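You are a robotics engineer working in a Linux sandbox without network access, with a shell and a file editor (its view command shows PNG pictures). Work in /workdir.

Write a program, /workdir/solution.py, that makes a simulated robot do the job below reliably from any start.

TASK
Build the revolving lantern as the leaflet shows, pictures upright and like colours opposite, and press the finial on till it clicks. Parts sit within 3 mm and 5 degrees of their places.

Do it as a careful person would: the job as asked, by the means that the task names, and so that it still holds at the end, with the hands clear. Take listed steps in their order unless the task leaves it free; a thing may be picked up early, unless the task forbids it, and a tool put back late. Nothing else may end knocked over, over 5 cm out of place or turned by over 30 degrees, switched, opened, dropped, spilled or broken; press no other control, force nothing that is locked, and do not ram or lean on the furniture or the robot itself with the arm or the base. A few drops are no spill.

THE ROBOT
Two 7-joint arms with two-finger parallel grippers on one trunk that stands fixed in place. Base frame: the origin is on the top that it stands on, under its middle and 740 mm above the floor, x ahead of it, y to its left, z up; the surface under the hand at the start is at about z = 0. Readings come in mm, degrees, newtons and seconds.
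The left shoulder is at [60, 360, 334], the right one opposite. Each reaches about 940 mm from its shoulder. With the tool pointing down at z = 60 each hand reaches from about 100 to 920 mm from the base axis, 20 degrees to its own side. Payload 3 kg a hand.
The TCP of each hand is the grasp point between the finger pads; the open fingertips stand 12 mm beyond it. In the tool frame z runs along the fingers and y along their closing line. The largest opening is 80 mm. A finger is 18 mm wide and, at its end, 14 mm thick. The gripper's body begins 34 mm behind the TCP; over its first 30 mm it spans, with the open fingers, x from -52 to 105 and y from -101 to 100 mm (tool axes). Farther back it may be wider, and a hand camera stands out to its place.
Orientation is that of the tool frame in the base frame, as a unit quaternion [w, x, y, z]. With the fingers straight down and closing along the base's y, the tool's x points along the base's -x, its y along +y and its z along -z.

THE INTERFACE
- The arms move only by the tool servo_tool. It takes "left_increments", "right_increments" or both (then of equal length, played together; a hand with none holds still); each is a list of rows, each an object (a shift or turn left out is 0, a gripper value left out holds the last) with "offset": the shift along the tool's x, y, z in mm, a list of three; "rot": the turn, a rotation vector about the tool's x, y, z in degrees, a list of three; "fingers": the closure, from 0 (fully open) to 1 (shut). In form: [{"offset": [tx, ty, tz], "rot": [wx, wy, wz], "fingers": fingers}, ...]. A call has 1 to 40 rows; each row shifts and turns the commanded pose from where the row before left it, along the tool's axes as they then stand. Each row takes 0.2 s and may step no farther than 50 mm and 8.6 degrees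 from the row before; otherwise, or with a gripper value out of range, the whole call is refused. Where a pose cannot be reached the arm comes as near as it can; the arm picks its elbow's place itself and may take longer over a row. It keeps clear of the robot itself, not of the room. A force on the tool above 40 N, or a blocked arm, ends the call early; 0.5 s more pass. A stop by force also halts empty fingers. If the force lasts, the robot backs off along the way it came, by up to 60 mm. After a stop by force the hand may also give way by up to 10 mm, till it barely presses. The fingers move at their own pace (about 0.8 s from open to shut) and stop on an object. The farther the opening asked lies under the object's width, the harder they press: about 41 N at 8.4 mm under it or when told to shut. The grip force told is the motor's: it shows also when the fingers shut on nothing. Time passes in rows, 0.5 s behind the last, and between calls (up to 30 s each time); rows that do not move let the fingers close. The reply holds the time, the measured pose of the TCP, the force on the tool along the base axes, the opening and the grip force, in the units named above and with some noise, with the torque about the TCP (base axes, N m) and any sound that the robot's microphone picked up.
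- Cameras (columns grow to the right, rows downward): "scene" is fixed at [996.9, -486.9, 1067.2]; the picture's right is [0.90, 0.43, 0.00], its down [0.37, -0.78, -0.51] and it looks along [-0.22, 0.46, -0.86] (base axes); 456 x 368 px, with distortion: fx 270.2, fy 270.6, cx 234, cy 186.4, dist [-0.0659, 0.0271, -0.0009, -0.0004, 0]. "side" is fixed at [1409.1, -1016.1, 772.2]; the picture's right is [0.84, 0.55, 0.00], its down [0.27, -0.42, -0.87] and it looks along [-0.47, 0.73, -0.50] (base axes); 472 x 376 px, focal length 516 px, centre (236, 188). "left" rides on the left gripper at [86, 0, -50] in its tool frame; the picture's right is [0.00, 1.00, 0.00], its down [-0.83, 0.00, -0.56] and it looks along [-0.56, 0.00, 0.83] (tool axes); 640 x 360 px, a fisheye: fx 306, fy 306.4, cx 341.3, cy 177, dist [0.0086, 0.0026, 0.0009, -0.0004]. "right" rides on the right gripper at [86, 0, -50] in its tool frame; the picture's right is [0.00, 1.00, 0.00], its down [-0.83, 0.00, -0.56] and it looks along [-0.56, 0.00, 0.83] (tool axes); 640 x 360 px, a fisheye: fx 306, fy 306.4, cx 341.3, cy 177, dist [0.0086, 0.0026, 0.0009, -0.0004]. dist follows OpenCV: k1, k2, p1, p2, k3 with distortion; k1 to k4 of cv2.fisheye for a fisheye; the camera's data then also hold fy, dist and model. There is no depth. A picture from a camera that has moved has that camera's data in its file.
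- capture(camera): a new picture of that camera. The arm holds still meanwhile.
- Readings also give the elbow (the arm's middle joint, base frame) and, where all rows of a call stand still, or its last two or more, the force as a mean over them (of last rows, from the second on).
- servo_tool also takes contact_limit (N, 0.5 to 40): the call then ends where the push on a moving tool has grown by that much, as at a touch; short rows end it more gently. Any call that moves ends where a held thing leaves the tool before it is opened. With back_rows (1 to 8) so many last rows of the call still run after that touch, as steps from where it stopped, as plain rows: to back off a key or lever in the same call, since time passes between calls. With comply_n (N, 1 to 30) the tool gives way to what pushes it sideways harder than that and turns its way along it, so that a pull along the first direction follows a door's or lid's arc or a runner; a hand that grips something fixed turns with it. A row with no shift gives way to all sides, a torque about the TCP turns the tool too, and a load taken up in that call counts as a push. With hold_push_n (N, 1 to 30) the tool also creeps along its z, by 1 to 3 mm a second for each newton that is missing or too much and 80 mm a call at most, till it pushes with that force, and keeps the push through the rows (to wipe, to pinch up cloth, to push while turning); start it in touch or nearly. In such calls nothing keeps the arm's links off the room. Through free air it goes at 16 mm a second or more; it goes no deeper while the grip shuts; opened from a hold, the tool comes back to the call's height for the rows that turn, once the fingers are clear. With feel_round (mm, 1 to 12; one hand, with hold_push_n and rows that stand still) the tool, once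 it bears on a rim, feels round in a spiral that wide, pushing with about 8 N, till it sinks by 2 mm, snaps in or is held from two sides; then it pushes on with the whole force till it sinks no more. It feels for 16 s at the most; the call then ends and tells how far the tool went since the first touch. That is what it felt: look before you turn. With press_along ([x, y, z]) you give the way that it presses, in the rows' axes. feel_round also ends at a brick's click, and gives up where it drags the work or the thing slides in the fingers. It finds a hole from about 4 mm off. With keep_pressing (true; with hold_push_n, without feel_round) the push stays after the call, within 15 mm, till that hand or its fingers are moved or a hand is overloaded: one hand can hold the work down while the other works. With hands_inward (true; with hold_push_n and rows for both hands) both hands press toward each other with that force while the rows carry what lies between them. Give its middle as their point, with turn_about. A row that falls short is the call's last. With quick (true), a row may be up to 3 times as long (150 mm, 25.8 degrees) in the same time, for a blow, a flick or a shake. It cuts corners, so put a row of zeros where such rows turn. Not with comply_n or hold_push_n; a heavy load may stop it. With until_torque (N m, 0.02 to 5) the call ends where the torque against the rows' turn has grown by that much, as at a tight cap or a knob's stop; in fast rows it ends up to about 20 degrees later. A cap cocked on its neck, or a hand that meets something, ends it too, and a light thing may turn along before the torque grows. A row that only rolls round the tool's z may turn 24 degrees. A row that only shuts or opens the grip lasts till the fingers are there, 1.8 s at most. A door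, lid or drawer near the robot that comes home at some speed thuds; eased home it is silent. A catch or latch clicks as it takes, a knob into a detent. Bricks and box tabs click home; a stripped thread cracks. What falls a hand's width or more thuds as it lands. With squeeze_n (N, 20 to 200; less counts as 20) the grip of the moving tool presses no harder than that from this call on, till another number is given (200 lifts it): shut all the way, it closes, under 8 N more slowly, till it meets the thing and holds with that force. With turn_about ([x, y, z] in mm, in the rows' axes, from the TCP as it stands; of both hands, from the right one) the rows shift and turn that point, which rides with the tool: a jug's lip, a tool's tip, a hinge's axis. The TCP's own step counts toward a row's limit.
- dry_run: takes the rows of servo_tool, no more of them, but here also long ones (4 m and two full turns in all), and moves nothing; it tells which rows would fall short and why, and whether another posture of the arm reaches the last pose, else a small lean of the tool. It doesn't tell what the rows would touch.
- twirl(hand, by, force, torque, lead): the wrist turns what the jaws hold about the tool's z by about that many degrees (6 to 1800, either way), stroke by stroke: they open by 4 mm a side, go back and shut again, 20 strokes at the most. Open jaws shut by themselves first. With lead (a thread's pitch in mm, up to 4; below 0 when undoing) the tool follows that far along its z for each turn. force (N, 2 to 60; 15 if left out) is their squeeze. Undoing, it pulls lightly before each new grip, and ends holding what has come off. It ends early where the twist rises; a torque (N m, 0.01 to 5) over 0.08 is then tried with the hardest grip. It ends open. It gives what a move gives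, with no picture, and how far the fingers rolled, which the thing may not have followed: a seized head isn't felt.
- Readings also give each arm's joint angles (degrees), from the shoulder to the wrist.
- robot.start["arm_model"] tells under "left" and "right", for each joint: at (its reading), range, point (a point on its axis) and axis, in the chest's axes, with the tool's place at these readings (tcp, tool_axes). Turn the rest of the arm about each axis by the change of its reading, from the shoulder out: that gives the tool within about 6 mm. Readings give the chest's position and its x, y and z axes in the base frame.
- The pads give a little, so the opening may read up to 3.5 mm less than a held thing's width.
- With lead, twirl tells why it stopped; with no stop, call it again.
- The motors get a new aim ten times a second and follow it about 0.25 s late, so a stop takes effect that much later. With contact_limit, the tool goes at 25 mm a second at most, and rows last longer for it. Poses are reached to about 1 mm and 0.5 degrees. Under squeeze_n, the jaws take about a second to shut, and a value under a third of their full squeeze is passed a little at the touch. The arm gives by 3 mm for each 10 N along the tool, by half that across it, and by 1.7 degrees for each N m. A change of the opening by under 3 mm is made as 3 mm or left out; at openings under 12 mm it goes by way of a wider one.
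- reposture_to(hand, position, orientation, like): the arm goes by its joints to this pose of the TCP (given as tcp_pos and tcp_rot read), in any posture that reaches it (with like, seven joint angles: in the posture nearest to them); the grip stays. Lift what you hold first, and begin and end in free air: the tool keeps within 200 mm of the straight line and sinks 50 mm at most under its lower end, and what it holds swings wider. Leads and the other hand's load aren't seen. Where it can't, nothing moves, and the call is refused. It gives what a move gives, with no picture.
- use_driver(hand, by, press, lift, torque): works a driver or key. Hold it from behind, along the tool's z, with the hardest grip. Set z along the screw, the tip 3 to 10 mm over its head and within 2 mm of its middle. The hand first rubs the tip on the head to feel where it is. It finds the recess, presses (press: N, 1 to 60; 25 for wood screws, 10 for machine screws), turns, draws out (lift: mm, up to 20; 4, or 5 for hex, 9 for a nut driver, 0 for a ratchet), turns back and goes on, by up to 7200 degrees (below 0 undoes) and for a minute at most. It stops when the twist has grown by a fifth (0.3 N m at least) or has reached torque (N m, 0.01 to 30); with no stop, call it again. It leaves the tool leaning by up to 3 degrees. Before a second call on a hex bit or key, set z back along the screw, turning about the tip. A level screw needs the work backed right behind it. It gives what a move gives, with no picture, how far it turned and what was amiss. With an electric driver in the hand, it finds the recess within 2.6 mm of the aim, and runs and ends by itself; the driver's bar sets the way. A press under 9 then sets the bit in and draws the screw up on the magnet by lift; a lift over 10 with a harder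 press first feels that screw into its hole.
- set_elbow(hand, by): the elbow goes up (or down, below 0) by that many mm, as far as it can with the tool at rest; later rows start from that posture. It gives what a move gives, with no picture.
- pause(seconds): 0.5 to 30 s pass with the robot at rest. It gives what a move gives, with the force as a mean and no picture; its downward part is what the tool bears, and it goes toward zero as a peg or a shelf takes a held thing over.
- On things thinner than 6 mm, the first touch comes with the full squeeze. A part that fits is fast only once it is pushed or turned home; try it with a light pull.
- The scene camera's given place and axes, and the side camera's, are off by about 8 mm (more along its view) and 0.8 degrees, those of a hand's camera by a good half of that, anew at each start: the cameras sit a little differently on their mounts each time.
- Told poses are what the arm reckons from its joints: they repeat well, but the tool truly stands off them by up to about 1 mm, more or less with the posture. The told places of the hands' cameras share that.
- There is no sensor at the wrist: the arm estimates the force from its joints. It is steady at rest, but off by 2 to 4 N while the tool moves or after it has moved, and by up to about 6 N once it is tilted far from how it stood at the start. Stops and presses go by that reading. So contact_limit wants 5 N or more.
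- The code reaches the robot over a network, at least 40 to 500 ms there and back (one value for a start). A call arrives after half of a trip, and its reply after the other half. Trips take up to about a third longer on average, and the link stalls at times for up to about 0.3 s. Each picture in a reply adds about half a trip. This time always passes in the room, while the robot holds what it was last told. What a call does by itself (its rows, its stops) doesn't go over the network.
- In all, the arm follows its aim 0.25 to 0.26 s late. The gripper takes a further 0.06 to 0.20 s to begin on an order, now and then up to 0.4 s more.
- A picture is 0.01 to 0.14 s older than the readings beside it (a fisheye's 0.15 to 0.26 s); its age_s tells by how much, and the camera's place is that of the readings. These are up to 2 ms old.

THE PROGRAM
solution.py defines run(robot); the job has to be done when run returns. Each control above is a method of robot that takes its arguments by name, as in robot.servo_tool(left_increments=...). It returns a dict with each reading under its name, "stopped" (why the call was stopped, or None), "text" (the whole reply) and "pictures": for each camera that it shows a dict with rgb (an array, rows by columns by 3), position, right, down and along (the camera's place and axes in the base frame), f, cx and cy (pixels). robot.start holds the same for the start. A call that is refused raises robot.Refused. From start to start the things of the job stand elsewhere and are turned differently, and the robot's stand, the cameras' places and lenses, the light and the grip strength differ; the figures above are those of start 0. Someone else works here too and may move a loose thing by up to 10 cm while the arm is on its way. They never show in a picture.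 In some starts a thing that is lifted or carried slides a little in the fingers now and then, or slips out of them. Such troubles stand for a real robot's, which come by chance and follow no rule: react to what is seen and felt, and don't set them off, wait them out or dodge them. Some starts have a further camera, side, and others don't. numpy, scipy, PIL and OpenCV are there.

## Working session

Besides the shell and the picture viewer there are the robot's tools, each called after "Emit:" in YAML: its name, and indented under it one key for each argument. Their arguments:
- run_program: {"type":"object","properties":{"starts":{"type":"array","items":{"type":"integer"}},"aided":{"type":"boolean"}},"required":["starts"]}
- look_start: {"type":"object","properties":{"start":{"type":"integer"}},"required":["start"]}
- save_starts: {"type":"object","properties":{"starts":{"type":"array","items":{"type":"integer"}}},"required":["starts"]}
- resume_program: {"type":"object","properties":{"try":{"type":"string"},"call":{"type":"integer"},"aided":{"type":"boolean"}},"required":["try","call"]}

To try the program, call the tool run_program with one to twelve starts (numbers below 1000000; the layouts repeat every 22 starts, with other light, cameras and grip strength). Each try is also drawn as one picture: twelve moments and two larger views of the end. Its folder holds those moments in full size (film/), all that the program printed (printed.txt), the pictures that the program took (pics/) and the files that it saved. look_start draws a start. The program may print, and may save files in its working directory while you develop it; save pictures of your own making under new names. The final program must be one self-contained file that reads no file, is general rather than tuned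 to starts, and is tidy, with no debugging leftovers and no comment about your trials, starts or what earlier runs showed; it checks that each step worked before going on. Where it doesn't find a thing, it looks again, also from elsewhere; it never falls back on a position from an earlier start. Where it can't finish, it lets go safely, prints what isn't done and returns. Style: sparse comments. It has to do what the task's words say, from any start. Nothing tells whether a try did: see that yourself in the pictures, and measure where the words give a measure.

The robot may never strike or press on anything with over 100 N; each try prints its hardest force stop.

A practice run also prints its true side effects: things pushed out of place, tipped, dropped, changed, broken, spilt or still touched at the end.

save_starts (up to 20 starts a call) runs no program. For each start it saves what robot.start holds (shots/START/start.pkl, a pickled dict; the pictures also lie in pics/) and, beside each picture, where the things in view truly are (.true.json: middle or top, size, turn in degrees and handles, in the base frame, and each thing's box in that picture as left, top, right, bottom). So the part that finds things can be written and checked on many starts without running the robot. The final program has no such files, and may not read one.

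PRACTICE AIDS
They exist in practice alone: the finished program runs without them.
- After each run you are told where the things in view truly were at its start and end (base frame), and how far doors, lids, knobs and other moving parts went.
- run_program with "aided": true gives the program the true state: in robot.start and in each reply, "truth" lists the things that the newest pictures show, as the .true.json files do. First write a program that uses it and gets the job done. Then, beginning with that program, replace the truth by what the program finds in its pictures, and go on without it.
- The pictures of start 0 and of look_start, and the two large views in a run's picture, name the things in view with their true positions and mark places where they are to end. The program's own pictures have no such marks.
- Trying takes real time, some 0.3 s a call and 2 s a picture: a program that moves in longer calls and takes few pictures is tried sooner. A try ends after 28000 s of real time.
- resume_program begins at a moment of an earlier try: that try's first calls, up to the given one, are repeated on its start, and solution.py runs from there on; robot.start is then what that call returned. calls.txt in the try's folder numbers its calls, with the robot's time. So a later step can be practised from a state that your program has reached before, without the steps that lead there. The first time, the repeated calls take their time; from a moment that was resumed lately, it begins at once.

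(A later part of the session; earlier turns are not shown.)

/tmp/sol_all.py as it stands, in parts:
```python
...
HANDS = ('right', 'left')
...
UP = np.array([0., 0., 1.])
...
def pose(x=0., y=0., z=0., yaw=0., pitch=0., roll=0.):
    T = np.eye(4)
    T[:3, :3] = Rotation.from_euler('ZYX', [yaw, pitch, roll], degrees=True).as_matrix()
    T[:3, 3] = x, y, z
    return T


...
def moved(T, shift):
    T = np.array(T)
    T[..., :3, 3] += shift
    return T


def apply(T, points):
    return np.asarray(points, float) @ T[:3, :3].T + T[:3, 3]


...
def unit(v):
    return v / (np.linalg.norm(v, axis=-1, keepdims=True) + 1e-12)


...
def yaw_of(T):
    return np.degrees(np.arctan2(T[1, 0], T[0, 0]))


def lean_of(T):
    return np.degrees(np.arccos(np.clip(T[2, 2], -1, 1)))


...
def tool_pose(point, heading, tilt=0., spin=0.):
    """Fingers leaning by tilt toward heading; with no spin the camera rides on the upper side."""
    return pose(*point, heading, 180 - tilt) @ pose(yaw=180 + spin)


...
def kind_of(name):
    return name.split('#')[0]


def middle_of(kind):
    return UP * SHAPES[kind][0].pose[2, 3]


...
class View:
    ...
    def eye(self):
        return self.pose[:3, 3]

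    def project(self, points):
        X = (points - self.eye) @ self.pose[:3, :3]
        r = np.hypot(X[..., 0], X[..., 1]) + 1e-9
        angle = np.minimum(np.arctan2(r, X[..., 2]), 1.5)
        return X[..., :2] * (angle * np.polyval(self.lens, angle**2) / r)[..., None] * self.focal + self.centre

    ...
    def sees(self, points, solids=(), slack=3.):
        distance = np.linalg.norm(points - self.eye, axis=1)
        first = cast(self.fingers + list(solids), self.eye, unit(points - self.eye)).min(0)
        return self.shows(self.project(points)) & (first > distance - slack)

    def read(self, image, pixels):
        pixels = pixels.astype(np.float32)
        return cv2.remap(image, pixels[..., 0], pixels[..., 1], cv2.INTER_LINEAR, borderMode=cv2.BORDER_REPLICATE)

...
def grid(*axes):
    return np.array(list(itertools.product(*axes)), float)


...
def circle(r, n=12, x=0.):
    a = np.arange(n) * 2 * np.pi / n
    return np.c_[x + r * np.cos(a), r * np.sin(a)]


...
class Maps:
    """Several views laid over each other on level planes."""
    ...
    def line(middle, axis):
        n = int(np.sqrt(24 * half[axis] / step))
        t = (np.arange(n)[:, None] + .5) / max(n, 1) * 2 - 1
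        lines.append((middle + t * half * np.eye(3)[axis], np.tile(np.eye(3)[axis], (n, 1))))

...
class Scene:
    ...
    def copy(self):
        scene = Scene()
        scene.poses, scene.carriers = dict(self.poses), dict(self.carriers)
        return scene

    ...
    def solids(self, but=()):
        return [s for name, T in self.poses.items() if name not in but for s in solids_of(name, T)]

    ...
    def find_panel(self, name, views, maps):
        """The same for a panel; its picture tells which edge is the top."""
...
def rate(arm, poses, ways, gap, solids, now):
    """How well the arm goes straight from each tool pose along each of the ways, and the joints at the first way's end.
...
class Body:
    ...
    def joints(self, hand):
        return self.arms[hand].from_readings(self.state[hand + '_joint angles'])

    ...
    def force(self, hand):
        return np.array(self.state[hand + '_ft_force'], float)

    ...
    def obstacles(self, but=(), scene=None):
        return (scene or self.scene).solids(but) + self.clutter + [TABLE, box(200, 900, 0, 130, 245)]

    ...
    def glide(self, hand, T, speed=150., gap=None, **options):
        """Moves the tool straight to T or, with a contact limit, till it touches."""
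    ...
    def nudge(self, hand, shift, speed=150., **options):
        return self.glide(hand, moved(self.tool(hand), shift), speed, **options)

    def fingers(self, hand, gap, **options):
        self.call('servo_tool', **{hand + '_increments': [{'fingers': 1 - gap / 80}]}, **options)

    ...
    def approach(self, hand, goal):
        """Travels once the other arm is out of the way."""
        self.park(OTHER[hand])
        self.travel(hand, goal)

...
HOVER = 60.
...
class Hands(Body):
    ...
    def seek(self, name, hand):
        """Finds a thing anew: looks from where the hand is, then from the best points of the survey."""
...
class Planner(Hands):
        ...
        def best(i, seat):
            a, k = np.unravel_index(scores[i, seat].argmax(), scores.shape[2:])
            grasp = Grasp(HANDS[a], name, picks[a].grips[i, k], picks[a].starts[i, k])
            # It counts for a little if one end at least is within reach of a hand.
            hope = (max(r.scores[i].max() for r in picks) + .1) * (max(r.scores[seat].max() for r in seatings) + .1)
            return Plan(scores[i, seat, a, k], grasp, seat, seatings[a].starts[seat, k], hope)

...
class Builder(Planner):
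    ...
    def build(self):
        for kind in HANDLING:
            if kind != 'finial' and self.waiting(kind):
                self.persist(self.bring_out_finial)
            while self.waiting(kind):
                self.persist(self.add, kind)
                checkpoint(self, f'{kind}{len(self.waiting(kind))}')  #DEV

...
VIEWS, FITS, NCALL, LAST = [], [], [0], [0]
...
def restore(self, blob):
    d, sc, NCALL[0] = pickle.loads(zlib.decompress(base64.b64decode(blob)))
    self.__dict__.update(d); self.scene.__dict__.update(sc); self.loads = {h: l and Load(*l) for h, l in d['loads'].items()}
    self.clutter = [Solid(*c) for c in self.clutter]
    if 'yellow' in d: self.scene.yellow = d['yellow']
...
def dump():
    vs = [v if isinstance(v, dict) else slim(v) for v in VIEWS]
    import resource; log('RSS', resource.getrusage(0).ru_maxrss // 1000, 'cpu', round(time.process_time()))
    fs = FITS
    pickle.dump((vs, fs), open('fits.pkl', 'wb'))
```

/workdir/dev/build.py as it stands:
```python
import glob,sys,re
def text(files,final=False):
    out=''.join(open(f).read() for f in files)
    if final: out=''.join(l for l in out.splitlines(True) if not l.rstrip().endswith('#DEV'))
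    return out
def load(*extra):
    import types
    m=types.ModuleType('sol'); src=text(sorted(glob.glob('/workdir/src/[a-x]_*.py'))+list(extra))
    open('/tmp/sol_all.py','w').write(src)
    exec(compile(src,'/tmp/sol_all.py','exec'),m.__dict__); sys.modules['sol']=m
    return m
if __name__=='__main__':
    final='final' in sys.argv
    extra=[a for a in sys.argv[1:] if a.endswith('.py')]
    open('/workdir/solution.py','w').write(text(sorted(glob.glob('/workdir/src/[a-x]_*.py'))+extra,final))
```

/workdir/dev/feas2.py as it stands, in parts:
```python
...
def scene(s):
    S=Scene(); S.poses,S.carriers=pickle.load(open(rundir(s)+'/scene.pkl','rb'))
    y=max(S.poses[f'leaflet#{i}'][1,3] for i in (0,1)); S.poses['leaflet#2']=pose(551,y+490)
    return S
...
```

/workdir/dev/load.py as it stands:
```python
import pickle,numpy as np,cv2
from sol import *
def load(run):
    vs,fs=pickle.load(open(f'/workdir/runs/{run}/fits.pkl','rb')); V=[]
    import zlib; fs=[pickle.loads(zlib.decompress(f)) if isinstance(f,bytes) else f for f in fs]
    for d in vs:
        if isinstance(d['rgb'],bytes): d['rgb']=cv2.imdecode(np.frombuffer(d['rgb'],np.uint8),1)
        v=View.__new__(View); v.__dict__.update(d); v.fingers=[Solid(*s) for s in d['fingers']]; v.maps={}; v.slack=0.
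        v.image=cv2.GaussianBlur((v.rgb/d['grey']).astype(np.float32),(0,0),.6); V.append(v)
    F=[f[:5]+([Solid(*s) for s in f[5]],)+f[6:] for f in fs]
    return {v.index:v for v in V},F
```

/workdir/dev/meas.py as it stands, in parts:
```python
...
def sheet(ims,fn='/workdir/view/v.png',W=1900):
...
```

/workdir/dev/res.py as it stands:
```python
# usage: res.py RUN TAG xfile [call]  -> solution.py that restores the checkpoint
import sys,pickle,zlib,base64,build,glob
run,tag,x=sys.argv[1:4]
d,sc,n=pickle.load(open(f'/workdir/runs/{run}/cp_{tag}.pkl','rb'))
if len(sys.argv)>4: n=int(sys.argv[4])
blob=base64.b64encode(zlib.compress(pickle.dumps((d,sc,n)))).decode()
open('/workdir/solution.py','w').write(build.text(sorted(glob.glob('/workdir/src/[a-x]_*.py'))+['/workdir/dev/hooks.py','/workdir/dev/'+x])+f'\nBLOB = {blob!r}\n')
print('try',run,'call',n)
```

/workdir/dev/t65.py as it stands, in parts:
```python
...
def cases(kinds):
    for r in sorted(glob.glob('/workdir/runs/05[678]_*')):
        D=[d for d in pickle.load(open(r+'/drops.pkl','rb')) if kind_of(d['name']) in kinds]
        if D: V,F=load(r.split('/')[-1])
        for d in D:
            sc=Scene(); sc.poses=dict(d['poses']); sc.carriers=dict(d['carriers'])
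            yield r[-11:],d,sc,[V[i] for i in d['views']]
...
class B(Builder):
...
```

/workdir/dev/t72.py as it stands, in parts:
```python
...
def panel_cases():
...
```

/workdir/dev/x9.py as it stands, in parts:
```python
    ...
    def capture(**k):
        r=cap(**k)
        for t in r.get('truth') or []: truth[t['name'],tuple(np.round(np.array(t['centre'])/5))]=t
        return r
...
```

```bash
cd /workdir/dev; time python t72.py; cat mock.py; cat meas.py | head -40
```

```text
0 056_start1 panel#3 False True [794.  97.  20.] err 1.5 normal z 1.00 up -0.01 share 0.71 16s
[('   PICTURE', np.float32(0.95), np.float32(0.01), 0.6961821605972599)]
1 056_start1 panel#2 True True [766.  69.  65.] err 1.4 normal z 0.64 up 0.77 share 0.63 13s
[('   PICTURE', np.float32(0.28), np.float32(0.1), 0.621633805882966)]
2 056_start1 panel#1 False True [837. 131.  18.] err 0.7 normal z 0.97 up 0.09 share 0.68 16s
[('   PICTURE', np.float32(0.8), np.float32(0.0), 0.6830626658785319)]
3 056_start1 panel#0 True True [846. 335.  18.] err 0.7 normal z 0.96 up 0.26 share 0.87 19s
[('   PICTURE', np.float32(0.01), np.float32(0.24), 0.9146582025390915)]
4 056_start11 panel#2 True True [766. 121.  15.] err 1.6 normal z 0.95 up -0.00 share 0.88 17s
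[('   PICTURE', np.float32(0.01), np.float32(0.32), 0.8822996886029175)]
5 056_start15 panel#2 True True [657. -54.  51.] err 2.2 normal z 0.27 up -0.96 share 0.71 12s
[('   PICTURE', np.float32(0.07), np.float32(0.01), 0.7200574575715659)]
6 056_start15 panel#1 False True [657.   3.   5.] err 1.2 normal z 1.00 up -0.01 share 0.72 16s
[('   PICTURE', np.float32(0.01), np.float32(0.99), 0.7211955631361463)]
7 056_start15 panel#3 False True [ 510. -182.   11.] err 2.2 normal z 0.98 up -0.03 share 0.81 20s
[('   PICTURE', np.float32(0.88), np.float32(0.01), 0.8135995700006671)]
8 056_start15 panel#0 True True [865. 120.   1.] err 1.6 normal z 1.00 up -0.00 share 0.88 16s
[('   PICTURE', np.float32(0.01), np.float32(0.27), 0.8939204384586851)]
9 056_start9 panel#0 True True [764. 111.  21.] err 1.0 normal z 1.00 up 0.02 share 0.79 19s
[('   PICTURE', np.float32(0.01), np.float32(0.41), 0.811507499262527)]
10 056_start9 panel#1 False True [827. 216.  12.] err 1.2 normal z 0.99 up -0.17 share 0.74 21s
[('   PICTURE', np.float32(0.91), np.float32(0.0), 0.7356934628262704)]
11 063_start131 panel#3 False True [722.  68.  42.] err 2.5 normal z 0.68 up 0.73 share 0.76 21s
[('   PICTURE', np.float32(0.86), np.float32(0.01), 0.7644684757383293)]
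12 063_start134 panel#2 True True [628. 103.   5.] err 2.1 normal z 1.00 up -0.01 share 0.81 18s
[('   PICTURE', np.float32(0.12), np.float32(0.01), 0.8232464053884221)]
13 063_start136 panel#3 False True [749. 297.  68.] err 0.6 normal z 0.09 up -0.99 share 0.85 21s
[('   PICTURE', np.float32(0.0), np.float32(0.0), 0.8428863438427497)]
14 064_start2 panel#1 False True [ 518. -146.    2.] err 0.7 normal z 1.00 up 0.00 share 0.88 21s
[('   PICTURE', np.float32(0.9), np.float32(0.0), 0.8841597959555332)]
# kinematic dry run of the whole plan, no pictures
import build,sys
build.load('/workdir/dev/hooks.py')
from data import *
import sol,time
from feas2 import scene
LOG=[]
sol.log=lambda *a: LOG.append(' '.join(map(str,a)))
sol.checkpoint=lambda *a: None
def clutter(s):
    fn=rundir(s)+'/clutter.pkl'
    if not os.path.exists(fn): pickle.dump([tuple(c) for c in Maps(survey(s),scene(s).solids(),(500,920),(-560,560)).clutter()],open(fn,'wb'))
    return [Solid(*c) for c in pickle.load(open(fn,'rb'))]
class Rob:
    class Refused(Exception): pass
class Mock(Builder):
    def __init__(self,s):
        r=Rob(); r.start=pickle.load(open(f'/workdir/shots/{s%22}/start.pkl','rb')); super().__init__(r); self.scene=scene(s%22)
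        if s>=22:
            g=np.random.default_rng(s)
            for _ in range(200):
                n=LOOSE[g.integers(8)]; d=np.r_[g.uniform(-70,70,2),0]; T=moved(self.scene.poses[n],d)
                b=cover(solids_of(n,T))
                if 480<b[:,0].min() and b[:,0].max()<925 and clearances(self.scene.solids([n]+self.scene.riders(n)),b).min()>12: self.scene.move(n,T); LOG.append(f'MOVED {n} {d}'); break
        self.q={h:self.posture(h,*PARKING) for h in HANDS}; self.g=dict.fromkeys(HANDS,80.); self.homes=dict(self.scene.poses)
        P=sorted(self.parts('panel'),key=lambda n:self.scene.poses[n][0,3]); self.yellow={P[1],P[3]}; self.n=0; self.clutter=clutter(s%22); self.room=(99,)
    def tool(self,h): return self.arms[h].frames(self.q[h])[0,7]
    def joints(self,h): return self.q[h]
    def gap(self,h): return self.g[h]
    def call(self,control,**k):
        self.n+=1
        if control=='reposture_to': self.q[k['hand']]=self.arms[k['hand']].from_readings(k['like'])
    def glide(self,h,T,*a,**k):
        self.n+=1; q=self.arms[h].follow(self.q[h][None],T[None],6)[0]
        if np.isnan(q[0]): LOG.append(f'SHORTFALL {h} {T[:3,3]}'); raise Failed('falls short')
        self.q[h]=q; c=clearances(self.scene.solids(),self.arms[h].balls(q)).min(); self.room=min(self.room,(round(float(c)),LOG[-1][:18]))
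    def fingers(self,h,g,**k): self.g[h]=g or (14 if self.loads[OTHER[h]] else HANDLING[kind_of(self.target)].width)
    def grasp(self,g): self.target=g.name; super().grasp(g)
    def locate(self,*a): return True
    def look(self,*a,**k): pass
    def measure_load(self,*a): pass
    def force(self,h): return 0
    def seek(self,*a): pass
    def check(self,*a): pass
    def watch(self,*a,**k): pass
    def press(self,*a): self.clicked=True
    def sight(self,h,*a,**k): return self.loads[h[0]].in_hand
if __name__=='__main__':
  for s in map(int,sys.argv[1:]):
    LOG.clear(); b=Mock(s); t=time.time(); end='ok'
    try: b.build(); b.withdraw()
    except Failed as e: end=f'FAILED {e}'
    open(f'/tmp/mock{s}.txt','w').write('\n'.join(LOG))
    out=[]
    for l in LOG:
        w=l.split()
        if w[0]=='JOB': out.append(f'{w[1][:2]}{w[2][0]}{w[6]}:{w[4].lstrip("0")}')
        elif w[0] in('DRAG','STROKE','TROUBLE','SHORTFALL','MOVED'): out.append('<'+' '.join(w if w[0]!='STROKE' else [w[0],w[2][:4]]+w[-4:])[:60]+'>')
        elif w[0]=='RAKE': out.append(f'<RAKE {w[1]} {float(w[2]):.2f}>')
        elif w[:2]==['NOTE','witness']: out.append('w'+w[2].lstrip('0'))
        elif w[0]=='ROUTE' and (w[2]!='25' or int(w[3])>3): out.append(f'[m{w[2]}/{w[3]}]')
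        elif w[0]=='carry': out.append(f'<c{w[2][0]}{w[3]}>')
        elif w[0]=='FINIAL': out.append(f'F{w[1][1:]}/{w[2][1:]}')
    print(s,end,b.room,f'{time.time()-t:.0f}s',' '.join(out),flush=True)
from vis import *
import os
def cal(run):
    V=load(run); fn=f'/workdir/runs/{run}/M.pkl'
    if os.path.exists(fn): M=pickle.load(open(fn,'rb'))
    else: M=calibrate(V); pickle.dump(M,open(fn,'wb'))
    for v in V: v.mount(M[v.hand])
    return V
def ortho(v,o,ex,ey,xr,yr,res,step=10,gam=1):
    xs=np.arange(xr[0],xr[1],1/res); ys=np.arange(yr[1],yr[0],-1/res)
    P=np.array(o,float)+xs[None,:,None]*np.array(ex,float)+ys[:,None,None]*np.array(ey,float)
    uv=v.project(P).astype(np.float32)
    im=cv2.remap(v.rgb[:,:,::-1],uv[...,0],uv[...,1],cv2.INTER_CUBIC)
    im=(255*(im/255.)**gam).astype(np.uint8); ov=im.copy()
    for x in range(int(np.ceil(xr[0]/step))*step,int(xr[1]),step):
        c=int(round((x-xr[0])*res)); cv2.line(ov,(c,0),(c,len(ys)),(255,255,0),1); cv2.putText(im,str(x),(c+1,10),0,.35,(255,0,0),1)
    for y in range(int(np.ceil(yr[0]/step))*step,int(yr[1]),step):
        c=int(round((yr[1]-y)*res)); cv2.line(ov,(0,c),(len(xs),c),(255,255,0),1); cv2.putText(im,str(y),(0,c-1),0,.35,(255,0,0),1)
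    return cv2.addWeighted(im,.7,ov,.3,0)
def ax(yaw): a=np.radians(yaw); return np.array([np.cos(a),np.sin(a),0]),np.array([-np.sin(a),np.cos(a),0])
Z=np.array([0,0,1.])
def side(v,o,xr,yr,res,step=10,gam=1):
    d=np.array(o,float)-v.p; d[2]=0; d/=np.linalg.norm(d)
    return ortho(v,o,np.cross(d,Z),Z,xr,yr,res,step,gam)
def sheet(ims,fn='/workdir/view/v.png',W=1900):
    rows=[[]];w=0
    for im in ims:
        if w+im.shape[1]>W and rows[-1]: rows.append([]);w=0
        rows[-1].append(im);w+=im.shape[1]
    Wm=max(sum(i.shape[1] for i in r) for r in rows); out=[]
    for r in rows:
        h=max(i.shape[0] for i in r); a=np.zeros((h,Wm,3),np.uint8);x=0
        for i in r: a[:i.shape[0],x:x+i.shape[1]]=i;x+=i.shape[1]
        out.append(a)
    cv2.imwrite(fn,np.vstack(out))
real	4m36.361s
user	4m48.476s
sys	0m1.572s
```

View /workdir/view/v.png

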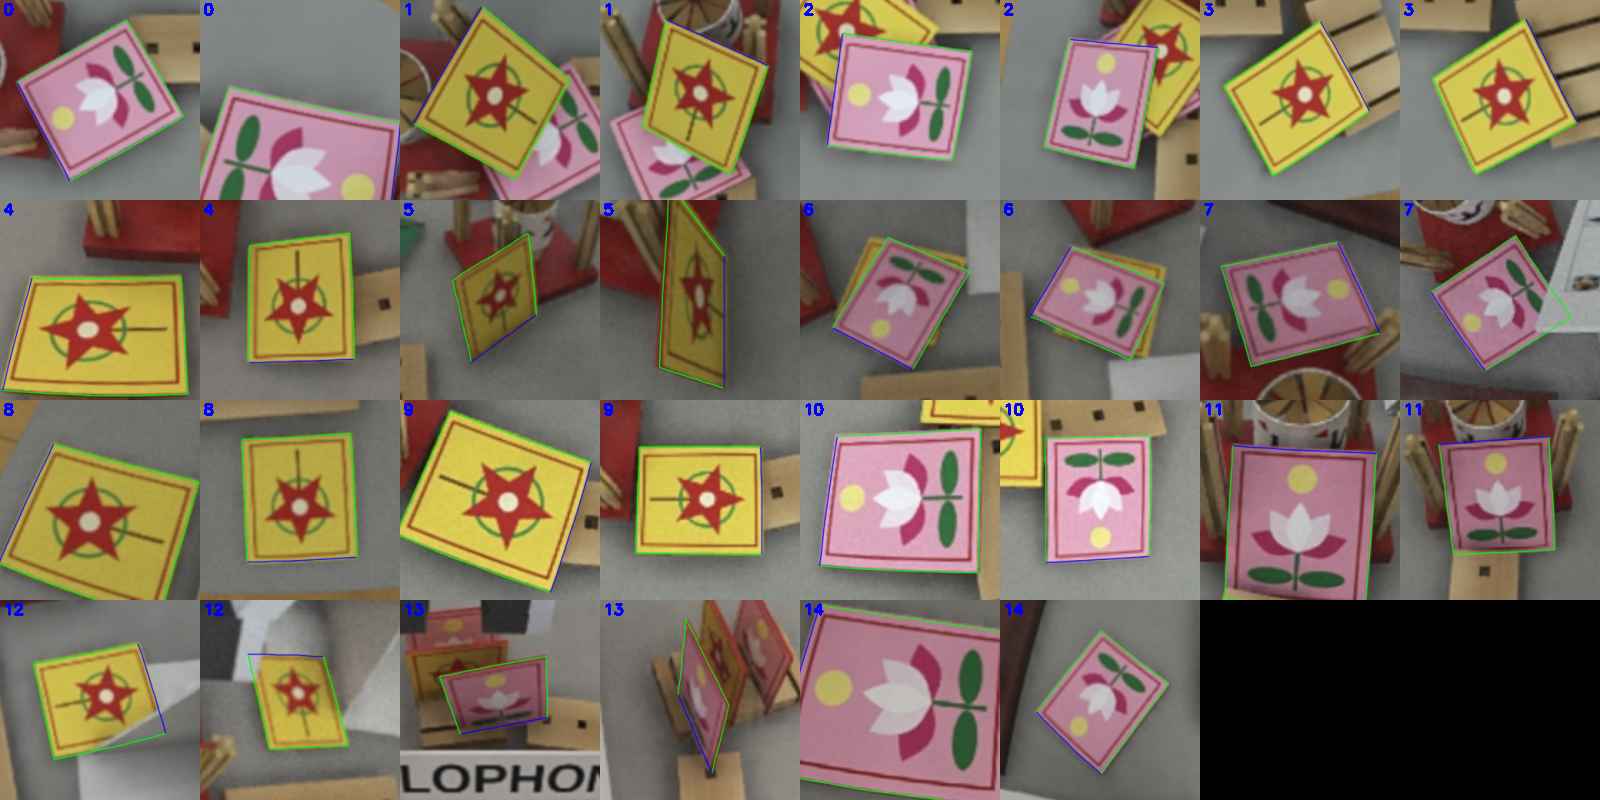

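```bash
cd /workdir/dev; cat t65.py; export OMP_NUM_THREADS=1 OPENBLAS_NUM_THREADS=1; timeout 570 python t65.py 2>&1 | cut -c1-200
```

```text
import build,sys
build.load('/workdir/dev/hooks.py')
from load import *
import sol,time,glob
LOG=[]; sol.log=lambda *a: LOG.append(' '.join(map(str,a))); sol.fit=sol._fit
def cases(kinds):
    for r in sorted(glob.glob('/workdir/runs/05[678]_*')):
        D=[d for d in pickle.load(open(r+'/drops.pkl','rb')) if kind_of(d['name']) in kinds]
        if D: V,F=load(r.split('/')[-1])
        for d in D:
            sc=Scene(); sc.poses=dict(d['poses']); sc.carriers=dict(d['carriers'])
            yield r[-11:],d,sc,[V[i] for i in d['views']]
class Rob:
    class Refused(Exception): pass
class B(Builder):
    def __init__(s,sc,views,d):
        r=Rob(); r.start=pickle.load(open('/workdir/shots/0/start.pkl','rb')); super().__init__(r); s.scene=sc; s.views=list(views); s.n=0
        s.clutter=[Solid(*x) for x in d['clutter']]; s.q={h:s.posture(h,*PARKING) for h in HANDS}
    def look(s,*a,**k): s.n+=1; return s.views[s.n-1]
    def approach(s,*a): pass
    def joints(s,h): return s.q[h]
    def pick(s,*a): pass
    def travel(s,*a): pass
    def insert(s,*a): pass
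if __name__=='__main__':
  for r,d,sc,views in cases(sys.argv[1].split(',')):
    name=d['name']; kind=kind_of(name); c=middle_of(kind); sc.poses[name]=pose(*d['last']); b=B(sc,views,d); t=time.time(); LOG.clear()
    for n in list(sc.poses):
        if n.endswith('x'): sc.poses[n.replace('#x','').replace('#','#9')+('' if '#' in n[:-2] else '#9')]=sc.poses.pop(n)
    try:
        b.seek(name,'right'); T=sc.poses[name]
        out=f"n{b.n} err {min([np.linalg.norm(apply(T,c)-x['centre']) for x in d['truth']],default=999):.0f} lean {lean_of(T):.0f} {sc.carriers.get(name)} {name in sc.fallen}"
        if b.salvage(name) or LOG and 'SALV' in LOG[-1]: out+=' '+LOG[-1]
        else:
            h=HANDLING[kind]
            if h.support not in sc.poses or h.support!='base' and h.support not in sc.carriers: sc.poses[h.support]=sc.poses['base']@pose(z={'light':18,'frame':128,'roof':132}[h.support])
            out+=f" plan {max(p.score for p in b.plans(name,[T],sc,b.seatings(kind,sc))[0]):.2f}"
    except Failed as e: out=f'n{b.n} {e!r}'
    print(r,name,[(np.round(x['centre']).tolist(),x['tilt']) for x in d['truth']],f'{time.time()-t:.0f}s',out,flush=True)
Traceback (most recent call last):
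  File "/workdir/dev/t65.py", line 26, in <module>
    for r,d,sc,views in cases(sys.argv[1].split(',')):
                              ~~~~~~~~^^^
IndexError: list index out of range
```

```bash
cd /workdir/dev; export OMP_NUM_THREADS=1 OPENBLAS_NUM_THREADS=1; (timeout 560 python t65.py post > /tmp/a.txt 2>&1 &  timeout 560 python t65.py spindle,light,drum,frame,roof,finial > /tmp/b.txt 2>&1; wait); cat /tmp/a.txt /tmp/b.txt | cut -c1-170
```

```text
058_start12 post#1 [([731.0, 187.0, 84.0], 0)] 14s n7 Lost('the post is nowhere to be seen')
058_start12 post#2 [([654.0, 185.0, 16.0], 96), ([651.0, 135.0, 22.0], 76)] 13s n7 err 3 lean 78 None True SALVAGE post#2 0.39 right base 110
058_start12 post#3 [([762.0, 168.0, 73.0], 18), ([644.0, 132.0, 21.0], 77), ([728.0, 141.0, 26.0], 90)] 10s n7 err 3 lean 80 None True SALVAGE post#3 0.3 right base 110
058_start20 post#3 [([655.0, 174.0, 20.0], 99)] 12s n7 err 4 lean 80 None True SALVAGE post#3 0 0 0 0
058_start20 post#1 [([718.0, 160.0, 73.0], 17), ([651.0, 245.0, 11.0], 90)] 12s n7 err 1 lean 90 None True SALVAGE post#1 0 0 0 0
058_start20 post#2 [([651.0, 245.0, 11.0], 90), ([788.0, 129.0, 66.0], 1), ([787.0, 130.0, 66.0], 0)] 14s n7 err 4 lean 1 None True plan 0.92
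/058_start4 post#2 [([632.0, -52.0, 84.0], 1), ([632.0, -53.0, 84.0], 0)] 14s n7 err 1 lean 1 None True plan 0.94
/058_start4 post#1 [([740.0, 164.0, 73.0], 0)] 1s n3 err 1 lean 1 post stand False plan 0.85
/058_start4 post#0 [([526.0, 14.0, 28.0], 95)] 14s n7 err 2 lean 85 None True SALVAGE post#0 0.01 right post stand 110
/058_start4 post#3 [([735.0, 128.0, 67.0], 36), ([671.0, -76.0, 8.0], 90)] 16s n7 err 2 lean 89 None True SALVAGE post#3 0 0 0 0
/058_start6 post#1 [([679.0, 277.0, 8.0], 90)] 16s n7 err 1 lean 88 None True SALVAGE post#1 0 0 0 0
/058_start6 post#0 [([640.0, 217.0, 16.0], 95)] 14s n7 err 1 lean 85 None True SALVAGE post#0 0 0 0 0
/056_start1 roof [([808.0, -165.0, 31.0], 0)] 1s n3 err 26 lean 0 None False plan 0.89
/056_start1 frame [([827.0, -409.0, 15.0], 6)] 1s n3 err 3 lean 7 None False plan 0.91
056_start11 roof [([701.0, -5.0, 162.0], 0)] 18s n7 err 26 lean 1 None True plan 0.93
056_start11 frame [([764.0, -87.0, 20.0], 8)] 23s n7 err 1 lean 9 None True plan 0.23
056_start15 roof [([784.0, -193.0, 31.0], 0)] 1s n3 err 26 lean 0 None False plan 0.93
056_start15 frame [([726.0, -257.0, 36.0], 19)] 2s n3 err 2 lean 18 None False plan 0.85
/056_start9 frame [([745.0, -28.0, 80.0], 54)] 25s n7 Lost('the frame is nowhere to be seen')
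057_start12 spindle [([762.0, 121.0, 59.0], 0)] 11s n7 Lost('the spindle is nowhere to be seen')
057_start17 spindle [([646.0, 165.0, 7.0], 92)] 10s n7 err 1 lean 90 None True SALVAGE spindle 0 0 0 0
/057_start2 spindle [([525.0, 134.0, 41.0], 157)] 10s n7 Lost('the spindle is nowhere to be seen')
/057_start2 light [([836.0, -52.0, 9.0], 180)] 15s n7 Lost('the light is nowhere to be seen')
/057_start2 drum [([871.0, 46.0, 36.0], 0)] 1s n3 err 9 lean 0 None False plan 0.48
057_start20 spindle [([629.0, 148.0, 7.0], 91)] 11s n7 err 2 lean 92 None True SALVAGE spindle 0 0 0 0
/057_start4 spindle [([694.0, 185.0, 6.0], 95)] 11s n7 err 1 lean 102 None True SALVAGE spindle 0 0 0 0
/057_start6 spindle [([556.0, 206.0, 7.0], 91)] 9s n7 err 3 lean 95 None True SALVAGE spindle 0 0 0 0
058_start12 light [([856.0, 215.0, 9.0], 0)] 1s n3 err 1 lean 0 None False plan 0.50
058_start12 drum [([670.0, -20.0, 56.0], 4)] 14s n7 err 9 lean 4 None True plan 0.93
058_start20 drum [([842.0, 92.0, 36.0], 0)] 1s n3 err 9 lean 0 None False plan 0.83
/058_start4 light [([766.0, -19.0, 19.0], 96)] 11s n7 err 4 lean 91 None True plan 0.00
/058_start4 drum [([685.0, 43.0, 38.0], 83)] 12s n7 Lost('the drum is nowhere to be seen')
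/058_start6 light [([799.0, -29.0, 9.0], 0)] 1s n3 err 1 lean 0 None False plan 0.80
/058_start6 drum [([735.0, 128.0, 36.0], 0)] 1s n3 err 9 lean 0 None False plan 0.90
```

```bash
cd /workdir/dev; cat > t73.py <<'E'
# caches the scenes after seek for the drop sets
from t65 import *
from meas import sheet
out=[]
for r,d,sc,views in cases(sys.argv[1].split(',')):
    name=d['name']; kind=kind_of(name); sc.poses[name]=pose(*d['last']); b=B(sc,views,d)
    for n in list(sc.poses):
        if n.endswith('x'): sc.poses[n.replace('#x','').replace('#','#9')+('' if '#' in n[:-2] else '#9')]=sc.poses.pop(n)
    try: b.seek(name,'right'); ok=True
    except Failed: ok=False
    c=np.array(d['truth'][-1]['centre'],float) if not ok else apply(sc.poses[name],middle_of(kind)); ims=[]
    others=sc.solids([name])
    for v in sorted(views,key=lambda v:-(v.sees(c[None]+circle(10,6)@np.eye(3)[:2],others).mean()+.1)/np.linalg.norm(c-v.eye))[:1]:
        im=cv2.resize(np.ascontiguousarray(v.rgb[:,:,::-1]),None,fx=1.5,fy=1.5); m=np.rint(v.project(c)*1.5).astype(int); cv2.circle(im,tuple(m),3,(255,0,0),1); x,y=np.clip(m-130,0,[700,280]); ims.append(np.ascontiguousarray(im[y:y+260,x:x+260][::-1,::-1]))
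    out.append((r,name,ok,sc.__dict__,d['clutter'],ims[0]))
pickle.dump(out,open(f'/workdir/dev/drops_{sys.argv[2]}.pkl','wb'))
E
export OMP_NUM_THREADS=1 OPENBLAS_NUM_THREADS=1; (timeout 560 python t73.py post a > /tmp/a.txt 2>&1 &  timeout 560 python t73.py spindle,light,drum,frame b > /tmp/b.txt 2>&1; wait); cat /tmp/a.txt /tmp/b.txt; python - <<'E'
import pickle,cv2
from meas import sheet
D=pickle.load(open('drops_a.pkl','rb'))+pickle.load(open('drops_b.pkl','rb'))
pickle.dump(D,open('drops_all.pkl','wb'))
ims=[]
for i,d in enumerate(D):
    im=d[5].copy(); cv2.putText(im,f'{i} {d[1]} {d[2]}',(3,14),0,.5,(255,0,0),2); ims.append(im)
sheet(ims,W=2100)
E
```

```text
(no output)
```

View /workdir/view/v.png

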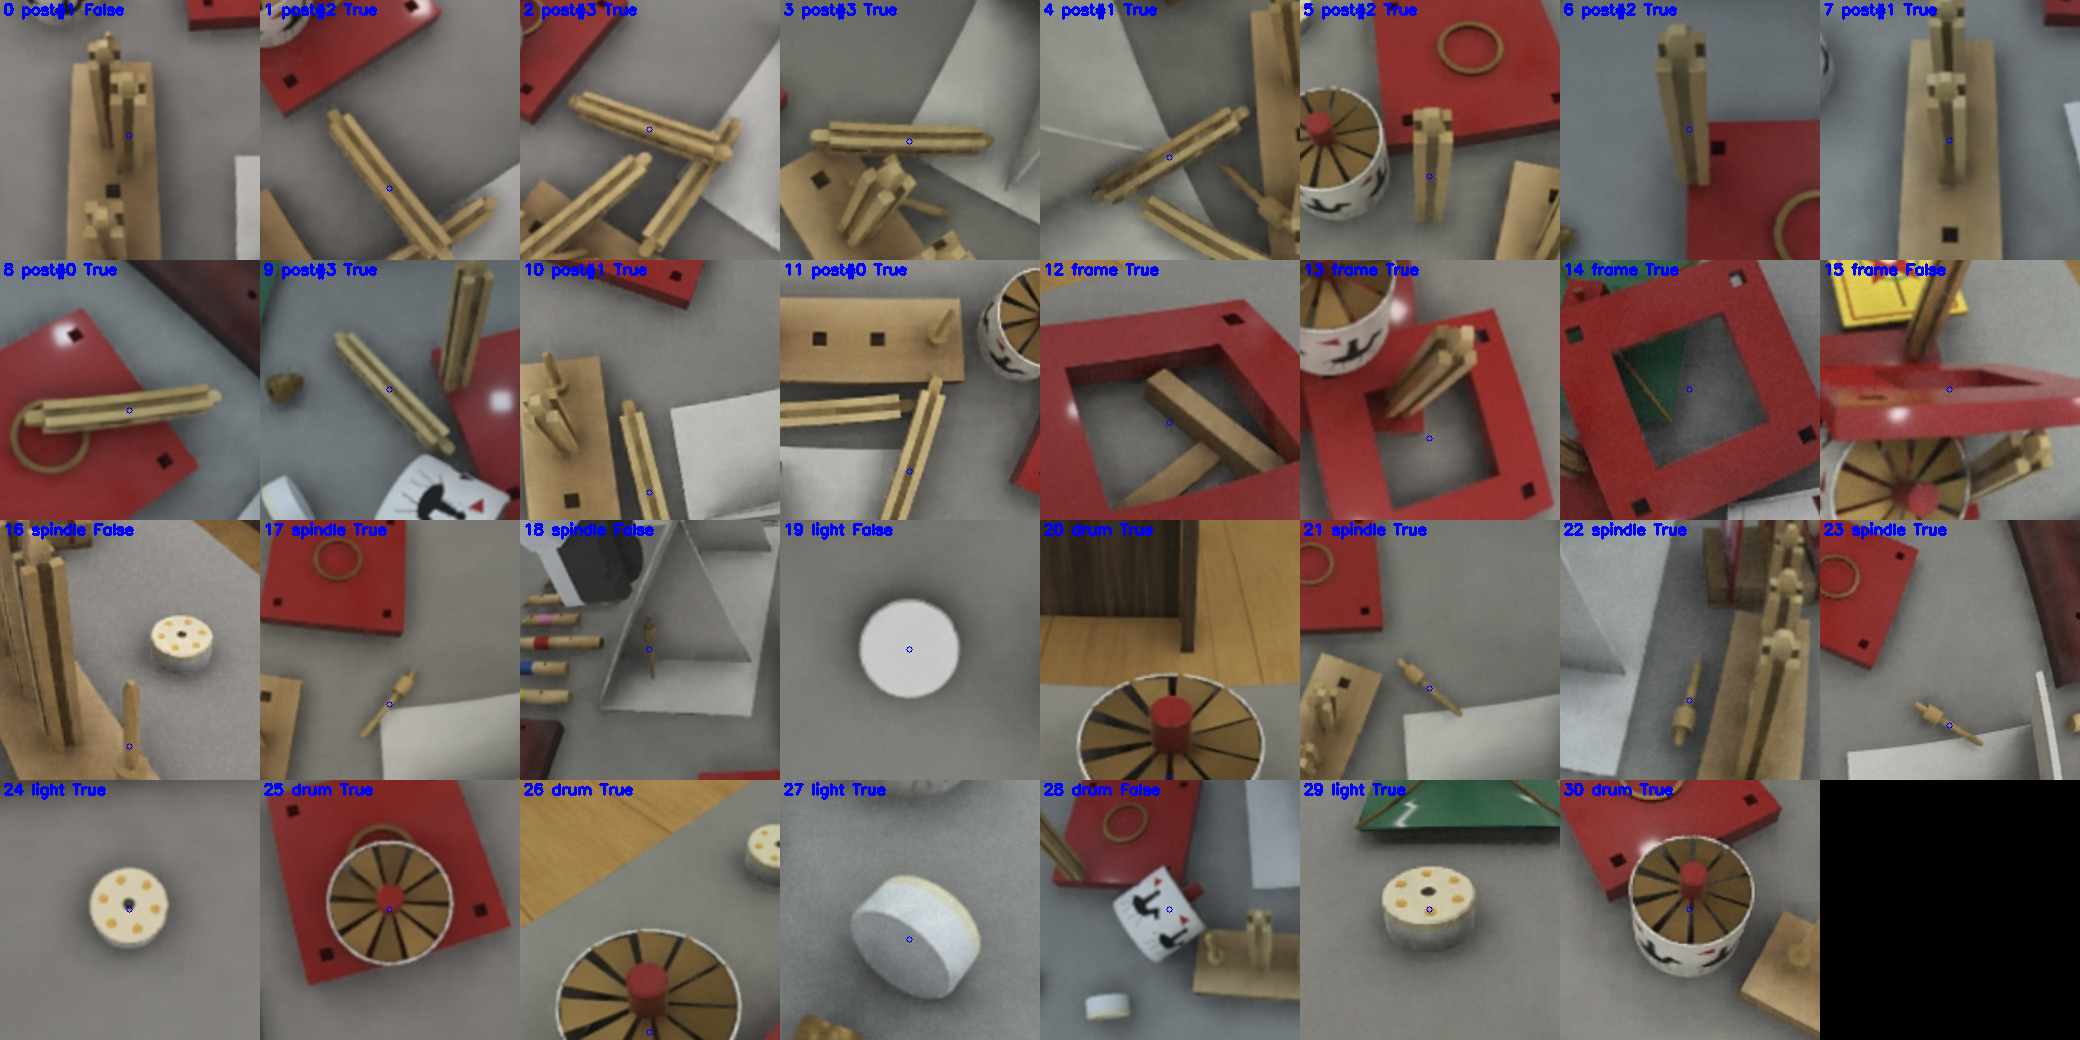

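```bash
cd /workdir/dev; cat ../runs/065_start2/printed.txt | cut -c1-220 | head -30; python - <<'E'
import build; build.load('/workdir/dev/hooks.py')
from sol import *
d,sc,n=pickle.load(open('/workdir/runs/065_start2/cp_laid.pkl','rb'))
print(n, len(d['clutter']))
for k,T in sc['poses'].items(): print(k,T[:3,3].round(),round(yaw_of(T)),round(lean_of(T)))
print(sc['poses']['panel#1'].round(2))
E
tail -5 ../runs/065_start2/calls.txt; grep -n "" ../runs/065_start2/calls.txt | sed -n 75,100p | cut -c1-100
```

```text
spot [ 520. -140.   10.    0.] 103.58388
laid [[  0.86  -0.03  -0.5  545.62]
 [ -0.5    0.01  -0.86 -96.12]
 [  0.03   1.    -0.     1.85]
 [  0.     0.     0.     1.  ]] [([859.0, 366.0, 63.0], 2), ([518.0, -143.0, 2.0], 90), ([795.0, 329.0, 63.0], 0), ([764.0, 311.0, 63.0], 3)]
down [ 578.9 -122.8   12.7] [ 0.9  0.5 -0.1]
gap 0.0
gap 0.0
gap 0.0
gap 0.0
down [ 579.1 -124.8   12.7] [-0.7  0.7  0.9]
gap 0.0
gap 0.0
gap 0.0
gap 0.0
108 14
leaflet#0 [ 545. -458.    0.] 1 0
leaflet#1 [559. 281.   0.] 180 0
base [688. -78.  -0.] 6 0
frame [ 815. -462.    7.] 2 6
roof [ 794. -277.   -0.] 14 0
spindle [729.  48.   6.] 98 0
post#0 [724.  88.   7.] 98 0
post#1 [718. 127.   7.] 98 0
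post#2 [713. 167.   7.] 98 0
post#3 [708. 207.   7.] 98 0
post stand [718. 127.  -0.] 98 0
panel#0 [860. 367.   8.] 120 0
panel#2 [797. 329.   8.] 120 0
panel#3 [765. 311.   8.] 120 0
panel stand [813. 339.  -0.] 120 0
drum [869.  46.   0.] 0 0
light [848. -46.  -0.] 0 0
finial [ 826. -171.   14.] -22 111
panel#1 [546. -96.   2.] -30 90
[[  0.86  -0.03  -0.5  545.62]
 [ -0.5    0.01  -0.86 -96.12]
 [  0.03   1.    -0.     1.85]
 [  0.     0.     0.     1.  ]]
149 323.9 s servo_tool
150 325.3 s servo_tool
151 327.1 s servo_tool
152 328.1 s pause
153 328.2 s capture
75:75 127.5 s servo_tool
76:76 128.6 s servo_tool
77:77 130.4 s servo_tool
78:78 131.5 s pause
79:79 131.6 s capture
80:80 132.7 s reposture_to
81:81 135.7 s reposture_to
82:82 136.9 s reposture_to
83:83 139.7 s reposture_to
84:84 141.7 s reposture_to
85:85 142.8 s pause
86:86 142.9 s capture
87:87 145.0 s reposture_to
88:88 147.0 s reposture_to
89:89 149.1 s reposture_to
90:90 150.1 s pause
91:91 150.2 s capture
92:92 161.1 s reposture_to
93:93 162.9 s reposture_to
94:94 163.9 s pause
95:95 164.0 s capture
96:96 176.2 s reposture_to
97:97 178.8 s reposture_to
98:98 179.9 s pause
99:99 180.0 s capture
100:100 194.8 s reposture_to
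```

```bash
cd /workdir/dev; cat > x12.py <<'E'
def truth(b, hand, word='lantern panel', near=None):
    r = b.robot.capture(camera=hand); NCALL[0] += 1
    return [(t['name'][:12], t['centre'], t.get('turn'), t.get('tilt')) for t in r.get('truth') or [] if (word in t['name'] and t['centre'][0] < 700) or 'base' in t['name']]
def run(robot):
    b = Builder(robot); restore(b, BLOB); name = 'panel#1'
    try:
        T = b.scene.poses[name]; c = apply(T, middle_of('panel')); best = (0,)
        for hand in HANDS:
            tools = np.array([tool_pose(np.r_[c[:2], 17], h) for h in range(0, 360, 15)])
            s, q = rate(b.arms[hand], tools, [HOVER * UP], 70, b.obstacles([name]), b.joints(hand))
            s2 = s * np.roll(s, 2) * np.roll(s, 4); k = s2.argmax(); print(hand, s.round(1))
            if s2[k] > best[0]: best = (s2[k], hand, tools[k], q[k])
        _, hand, tool, q = best
        b.fingers(hand, 70); b.approach(hand, q); print(truth(b, hand))
        b.glide(hand, moved(tool, 6 * UP), 40); b.glide(hand, moved(tool, -6 * UP), 10, contact_limit=5)
        print('down', b.tool(hand)[:3, 3], b.force(hand))
        for shift, turn in (((25, 0, 0), 0), ((0, 0, 0), -25), ((0, 25, 0), -25)):
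            G = b.tool(hand); G2 = moved(G, shift); G2[:3, :3] = pose(yaw=turn)[:3, :3] @ G[:3, :3]
            b.glide(hand, G2, 20, hold_push_n=6)
            print(shift, turn, b.tool(hand)[:3, 3], round(yaw_of(b.tool(hand))), b.force(hand), truth(b, hand))
        b.nudge(hand, 60 * UP, 60); print(truth(b, hand))
    except Exception: print(traceback.format_exc()[-600:])
    finally: dump()
E
python res.py 065_start2 laid x12.py
```

```text
try 065_start2 call 108
```

Emit:
resume_program:
  try: "065_start2"
  call: 108
  aided: true

```text
start 2: the program ran to its end; ended at 251 s after 19 calls; force stops 0; side effects: none; picture: runs/066_start2/film.png
truly, at the start (base frame, mm): lantern base middle [687.0, -79.0, 11.0], turned 96.0 degrees; lantern light middle [847.0, -47.0, 9.0], turned -130.0 degrees; spindle middle [728.0, 48.0, 47.0], turned 98.0 degrees; paper drum middle [868.0, 45.0, 36.0], turned -163.0 degrees; grooved post middle [723.0, 87.0, 73.0], turned 98.0 degrees; grooved post middle [717.0, 127.0, 73.0], turned 98.0 degrees; grooved post middle [712.0, 167.0, 73.0], turned 98.0 degrees; grooved post middle [707.0, 206.0, 73.0], turned 98.0 degrees; yellow lantern panel middle [859.0, 366.0, 63.0], turned 120.0 degrees; pink lantern panel middle [830.0, 349.0, 63.0], turned 120.0 degrees; yellow lantern panel middle [797.0, 330.0, 63.0], turned 120.0 degrees; pink lantern panel middle [765.0, 311.0, 63.0], turned 120.0 degrees; top frame middle [815.0, -462.0, 14.0], turned 92.0 degrees; lantern roof middle [794.0, -278.0, 31.0], turned 14.0 degrees; finial middle [812.0, -167.0, 9.0], turned 159.0 degrees; beater middle [405.0, -294.0, 63.0], turned -90.0 degrees
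truly, at the end (base frame, mm): lantern base middle [687.0, -79.0, 11.0], turned 96.0 degrees; lantern light middle [847.0, -47.0, 9.0], turned -130.0 degrees; spindle middle [728.0, 48.0, 47.0], turned 98.0 degrees; paper drum middle [868.0, 45.0, 36.0], turned -163.0 degrees; grooved post middle [723.0, 87.0, 73.0], turned 98.0 degrees; grooved post middle [717.0, 127.0, 73.0], turned 98.0 degrees; grooved post middle [712.0, 167.0, 73.0], turned 98.0 degrees; grooved post middle [707.0, 206.0, 73.0], turned 98.0 degrees; yellow lantern panel middle [859.0, 366.0, 63.0], turned 120.0 degrees; pink lantern panel middle [547.0, -128.0, 2.0], turned -57.0 degrees; yellow lantern panel middle [795.0, 329.0, 63.0], turned 120.0 degrees; pink lantern panel middle [764.0, 311.0, 63.0], turned 120.0 degrees; top frame middle [815.0, -462.0, 14.0], turned 92.0 degrees; lantern roof middle [794.0, -278.0, 31.0], turned 14.0 degrees; finial middle [812.0, -167.0, 9.0], turned 159.0 degrees; xylophone board middle [350.0, -100.0, 9.0], turned -90.0 degrees
right [0.  0.  0.5 0.  0.  0.  0.  0.  0.  0.  0.  0.  0.  0.  0.  0.  0.  0.  0.  0.  0.  0.  0.5 0.8]
left [0.7 0.4 0.5 0.  0.  0.  0.  0.  0.  0.  0.  0.  0.  0.  0.  0.  0.  0.  0.  0.  0.  0.  0.5 0.9]
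[('lantern base', [687.0, -79.0, 11.0], None, 0), ('pink lantern', [518.0, -143.0, 2.0], None, 90)]
down [ 518.1 -144.3   16.5] [-0.1  1.   0.3]
(25, 0, 0) 0 [ 542.5 -145.1   16.3] 30 [-2.6  0.5  5.6] [('lantern base', [687.0, -79.0, 11.0], None, 0), ('pink lantern', [542.0, -144.0, 2.0], None, 90)]
(0, 0, 0) -25 [ 543.1 -144.3   16.5] 6 [1.1 0.5 5.5] [('lantern base', [687.0, -79.0, 11.0], None, 0), ('pink lantern', [544.0, -144.0, 2.0], None, 90)]
(0, 25, 0) -25 [ 543.3 -119.6   16.3] -20 [ 1.1 -1.2  5.1] [('lantern base', [687.0, -79.0, 11.0], None, 0), ('pink lantern', [547.0, -129.0, 2.0], None, 90)]
[('lantern base', [687.0, -79.0, 11.0], None, 0), ('pink lantern', [547.0, -128.0, 2.0], None, 90)]
```

```bash
cd /workdir/dev; cat > t74.py <<'E'
from t72 import *
out=[]
for i,(r,name,sc,cl,views,last,tr) in enumerate(panel_cases()):
    if i%2!=int(sys.argv[1]): continue
    sc.poses[name]=pose(*last); others=sc.solids([name])
    maps=Maps(views,others+cl,(max(last[0]-220,460),min(max(last[0],600)+220,960)),(last[1]-220,last[1]+220))
    ok=sc.find_panel(name,views,maps); out.append((i,r,name,dict(sc.__dict__),[tuple(c) for c in cl]))
pickle.dump(out,open(f'/tmp/pan{sys.argv[1]}.pkl','wb'))
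E
export OMP_NUM_THREADS=1 OPENBLAS_NUM_THREADS=1; python t74.py 0 & sleep 2; python t74.py 1; wait
cat > t75.py <<'E'
from t72 import *
D=sorted(pickle.load(open('/tmp/pan0.pkl','rb'))+pickle.load(open('/tmp/pan1.pkl','rb')),key=lambda d:d[0]); pickle.dump(D,open('panels_all.pkl','wb'))
ims=[]
for i,(r,name,sc,cl,views,last,tr) in enumerate(panel_cases()):
    if i not in (3,8,10,14): continue
    T=D[i][3]['poses'][name]; c=apply(T,middle_of('panel')); P=apply(T,grid((-40,0,40),[0],(10,55,100)))
    v=max(views,key=lambda v:v.sees(P).mean()*abs(unit(c-v.eye)@T[:3,1])/np.linalg.norm(c-v.eye))
    xs,zs=np.arange(-50,50,.25),np.arange(110,0,-.25); G=np.stack(np.meshgrid(xs,[2*np.sign(T[2,1])],zs,indexing='ij'),-1)[:,0].transpose(1,0,2)
    im=np.ascontiguousarray(v.read(v.rgb,v.project(apply(T,G)))[:,:,::-1])
    for k in range(0,111,10): cv2.line(im,(0,440-4*k),(400,440-4*k),(90,90,90),1); cv2.putText(im,str(k),(0,438-4*k),0,.35,(255,0,0)); cv2.line(im,(4*k,0),(4*k,440),(90,90,90),1)
    ims.append(im)
sheet(ims,W=1600)
E
python t75.py
```

```text
(no output)
```

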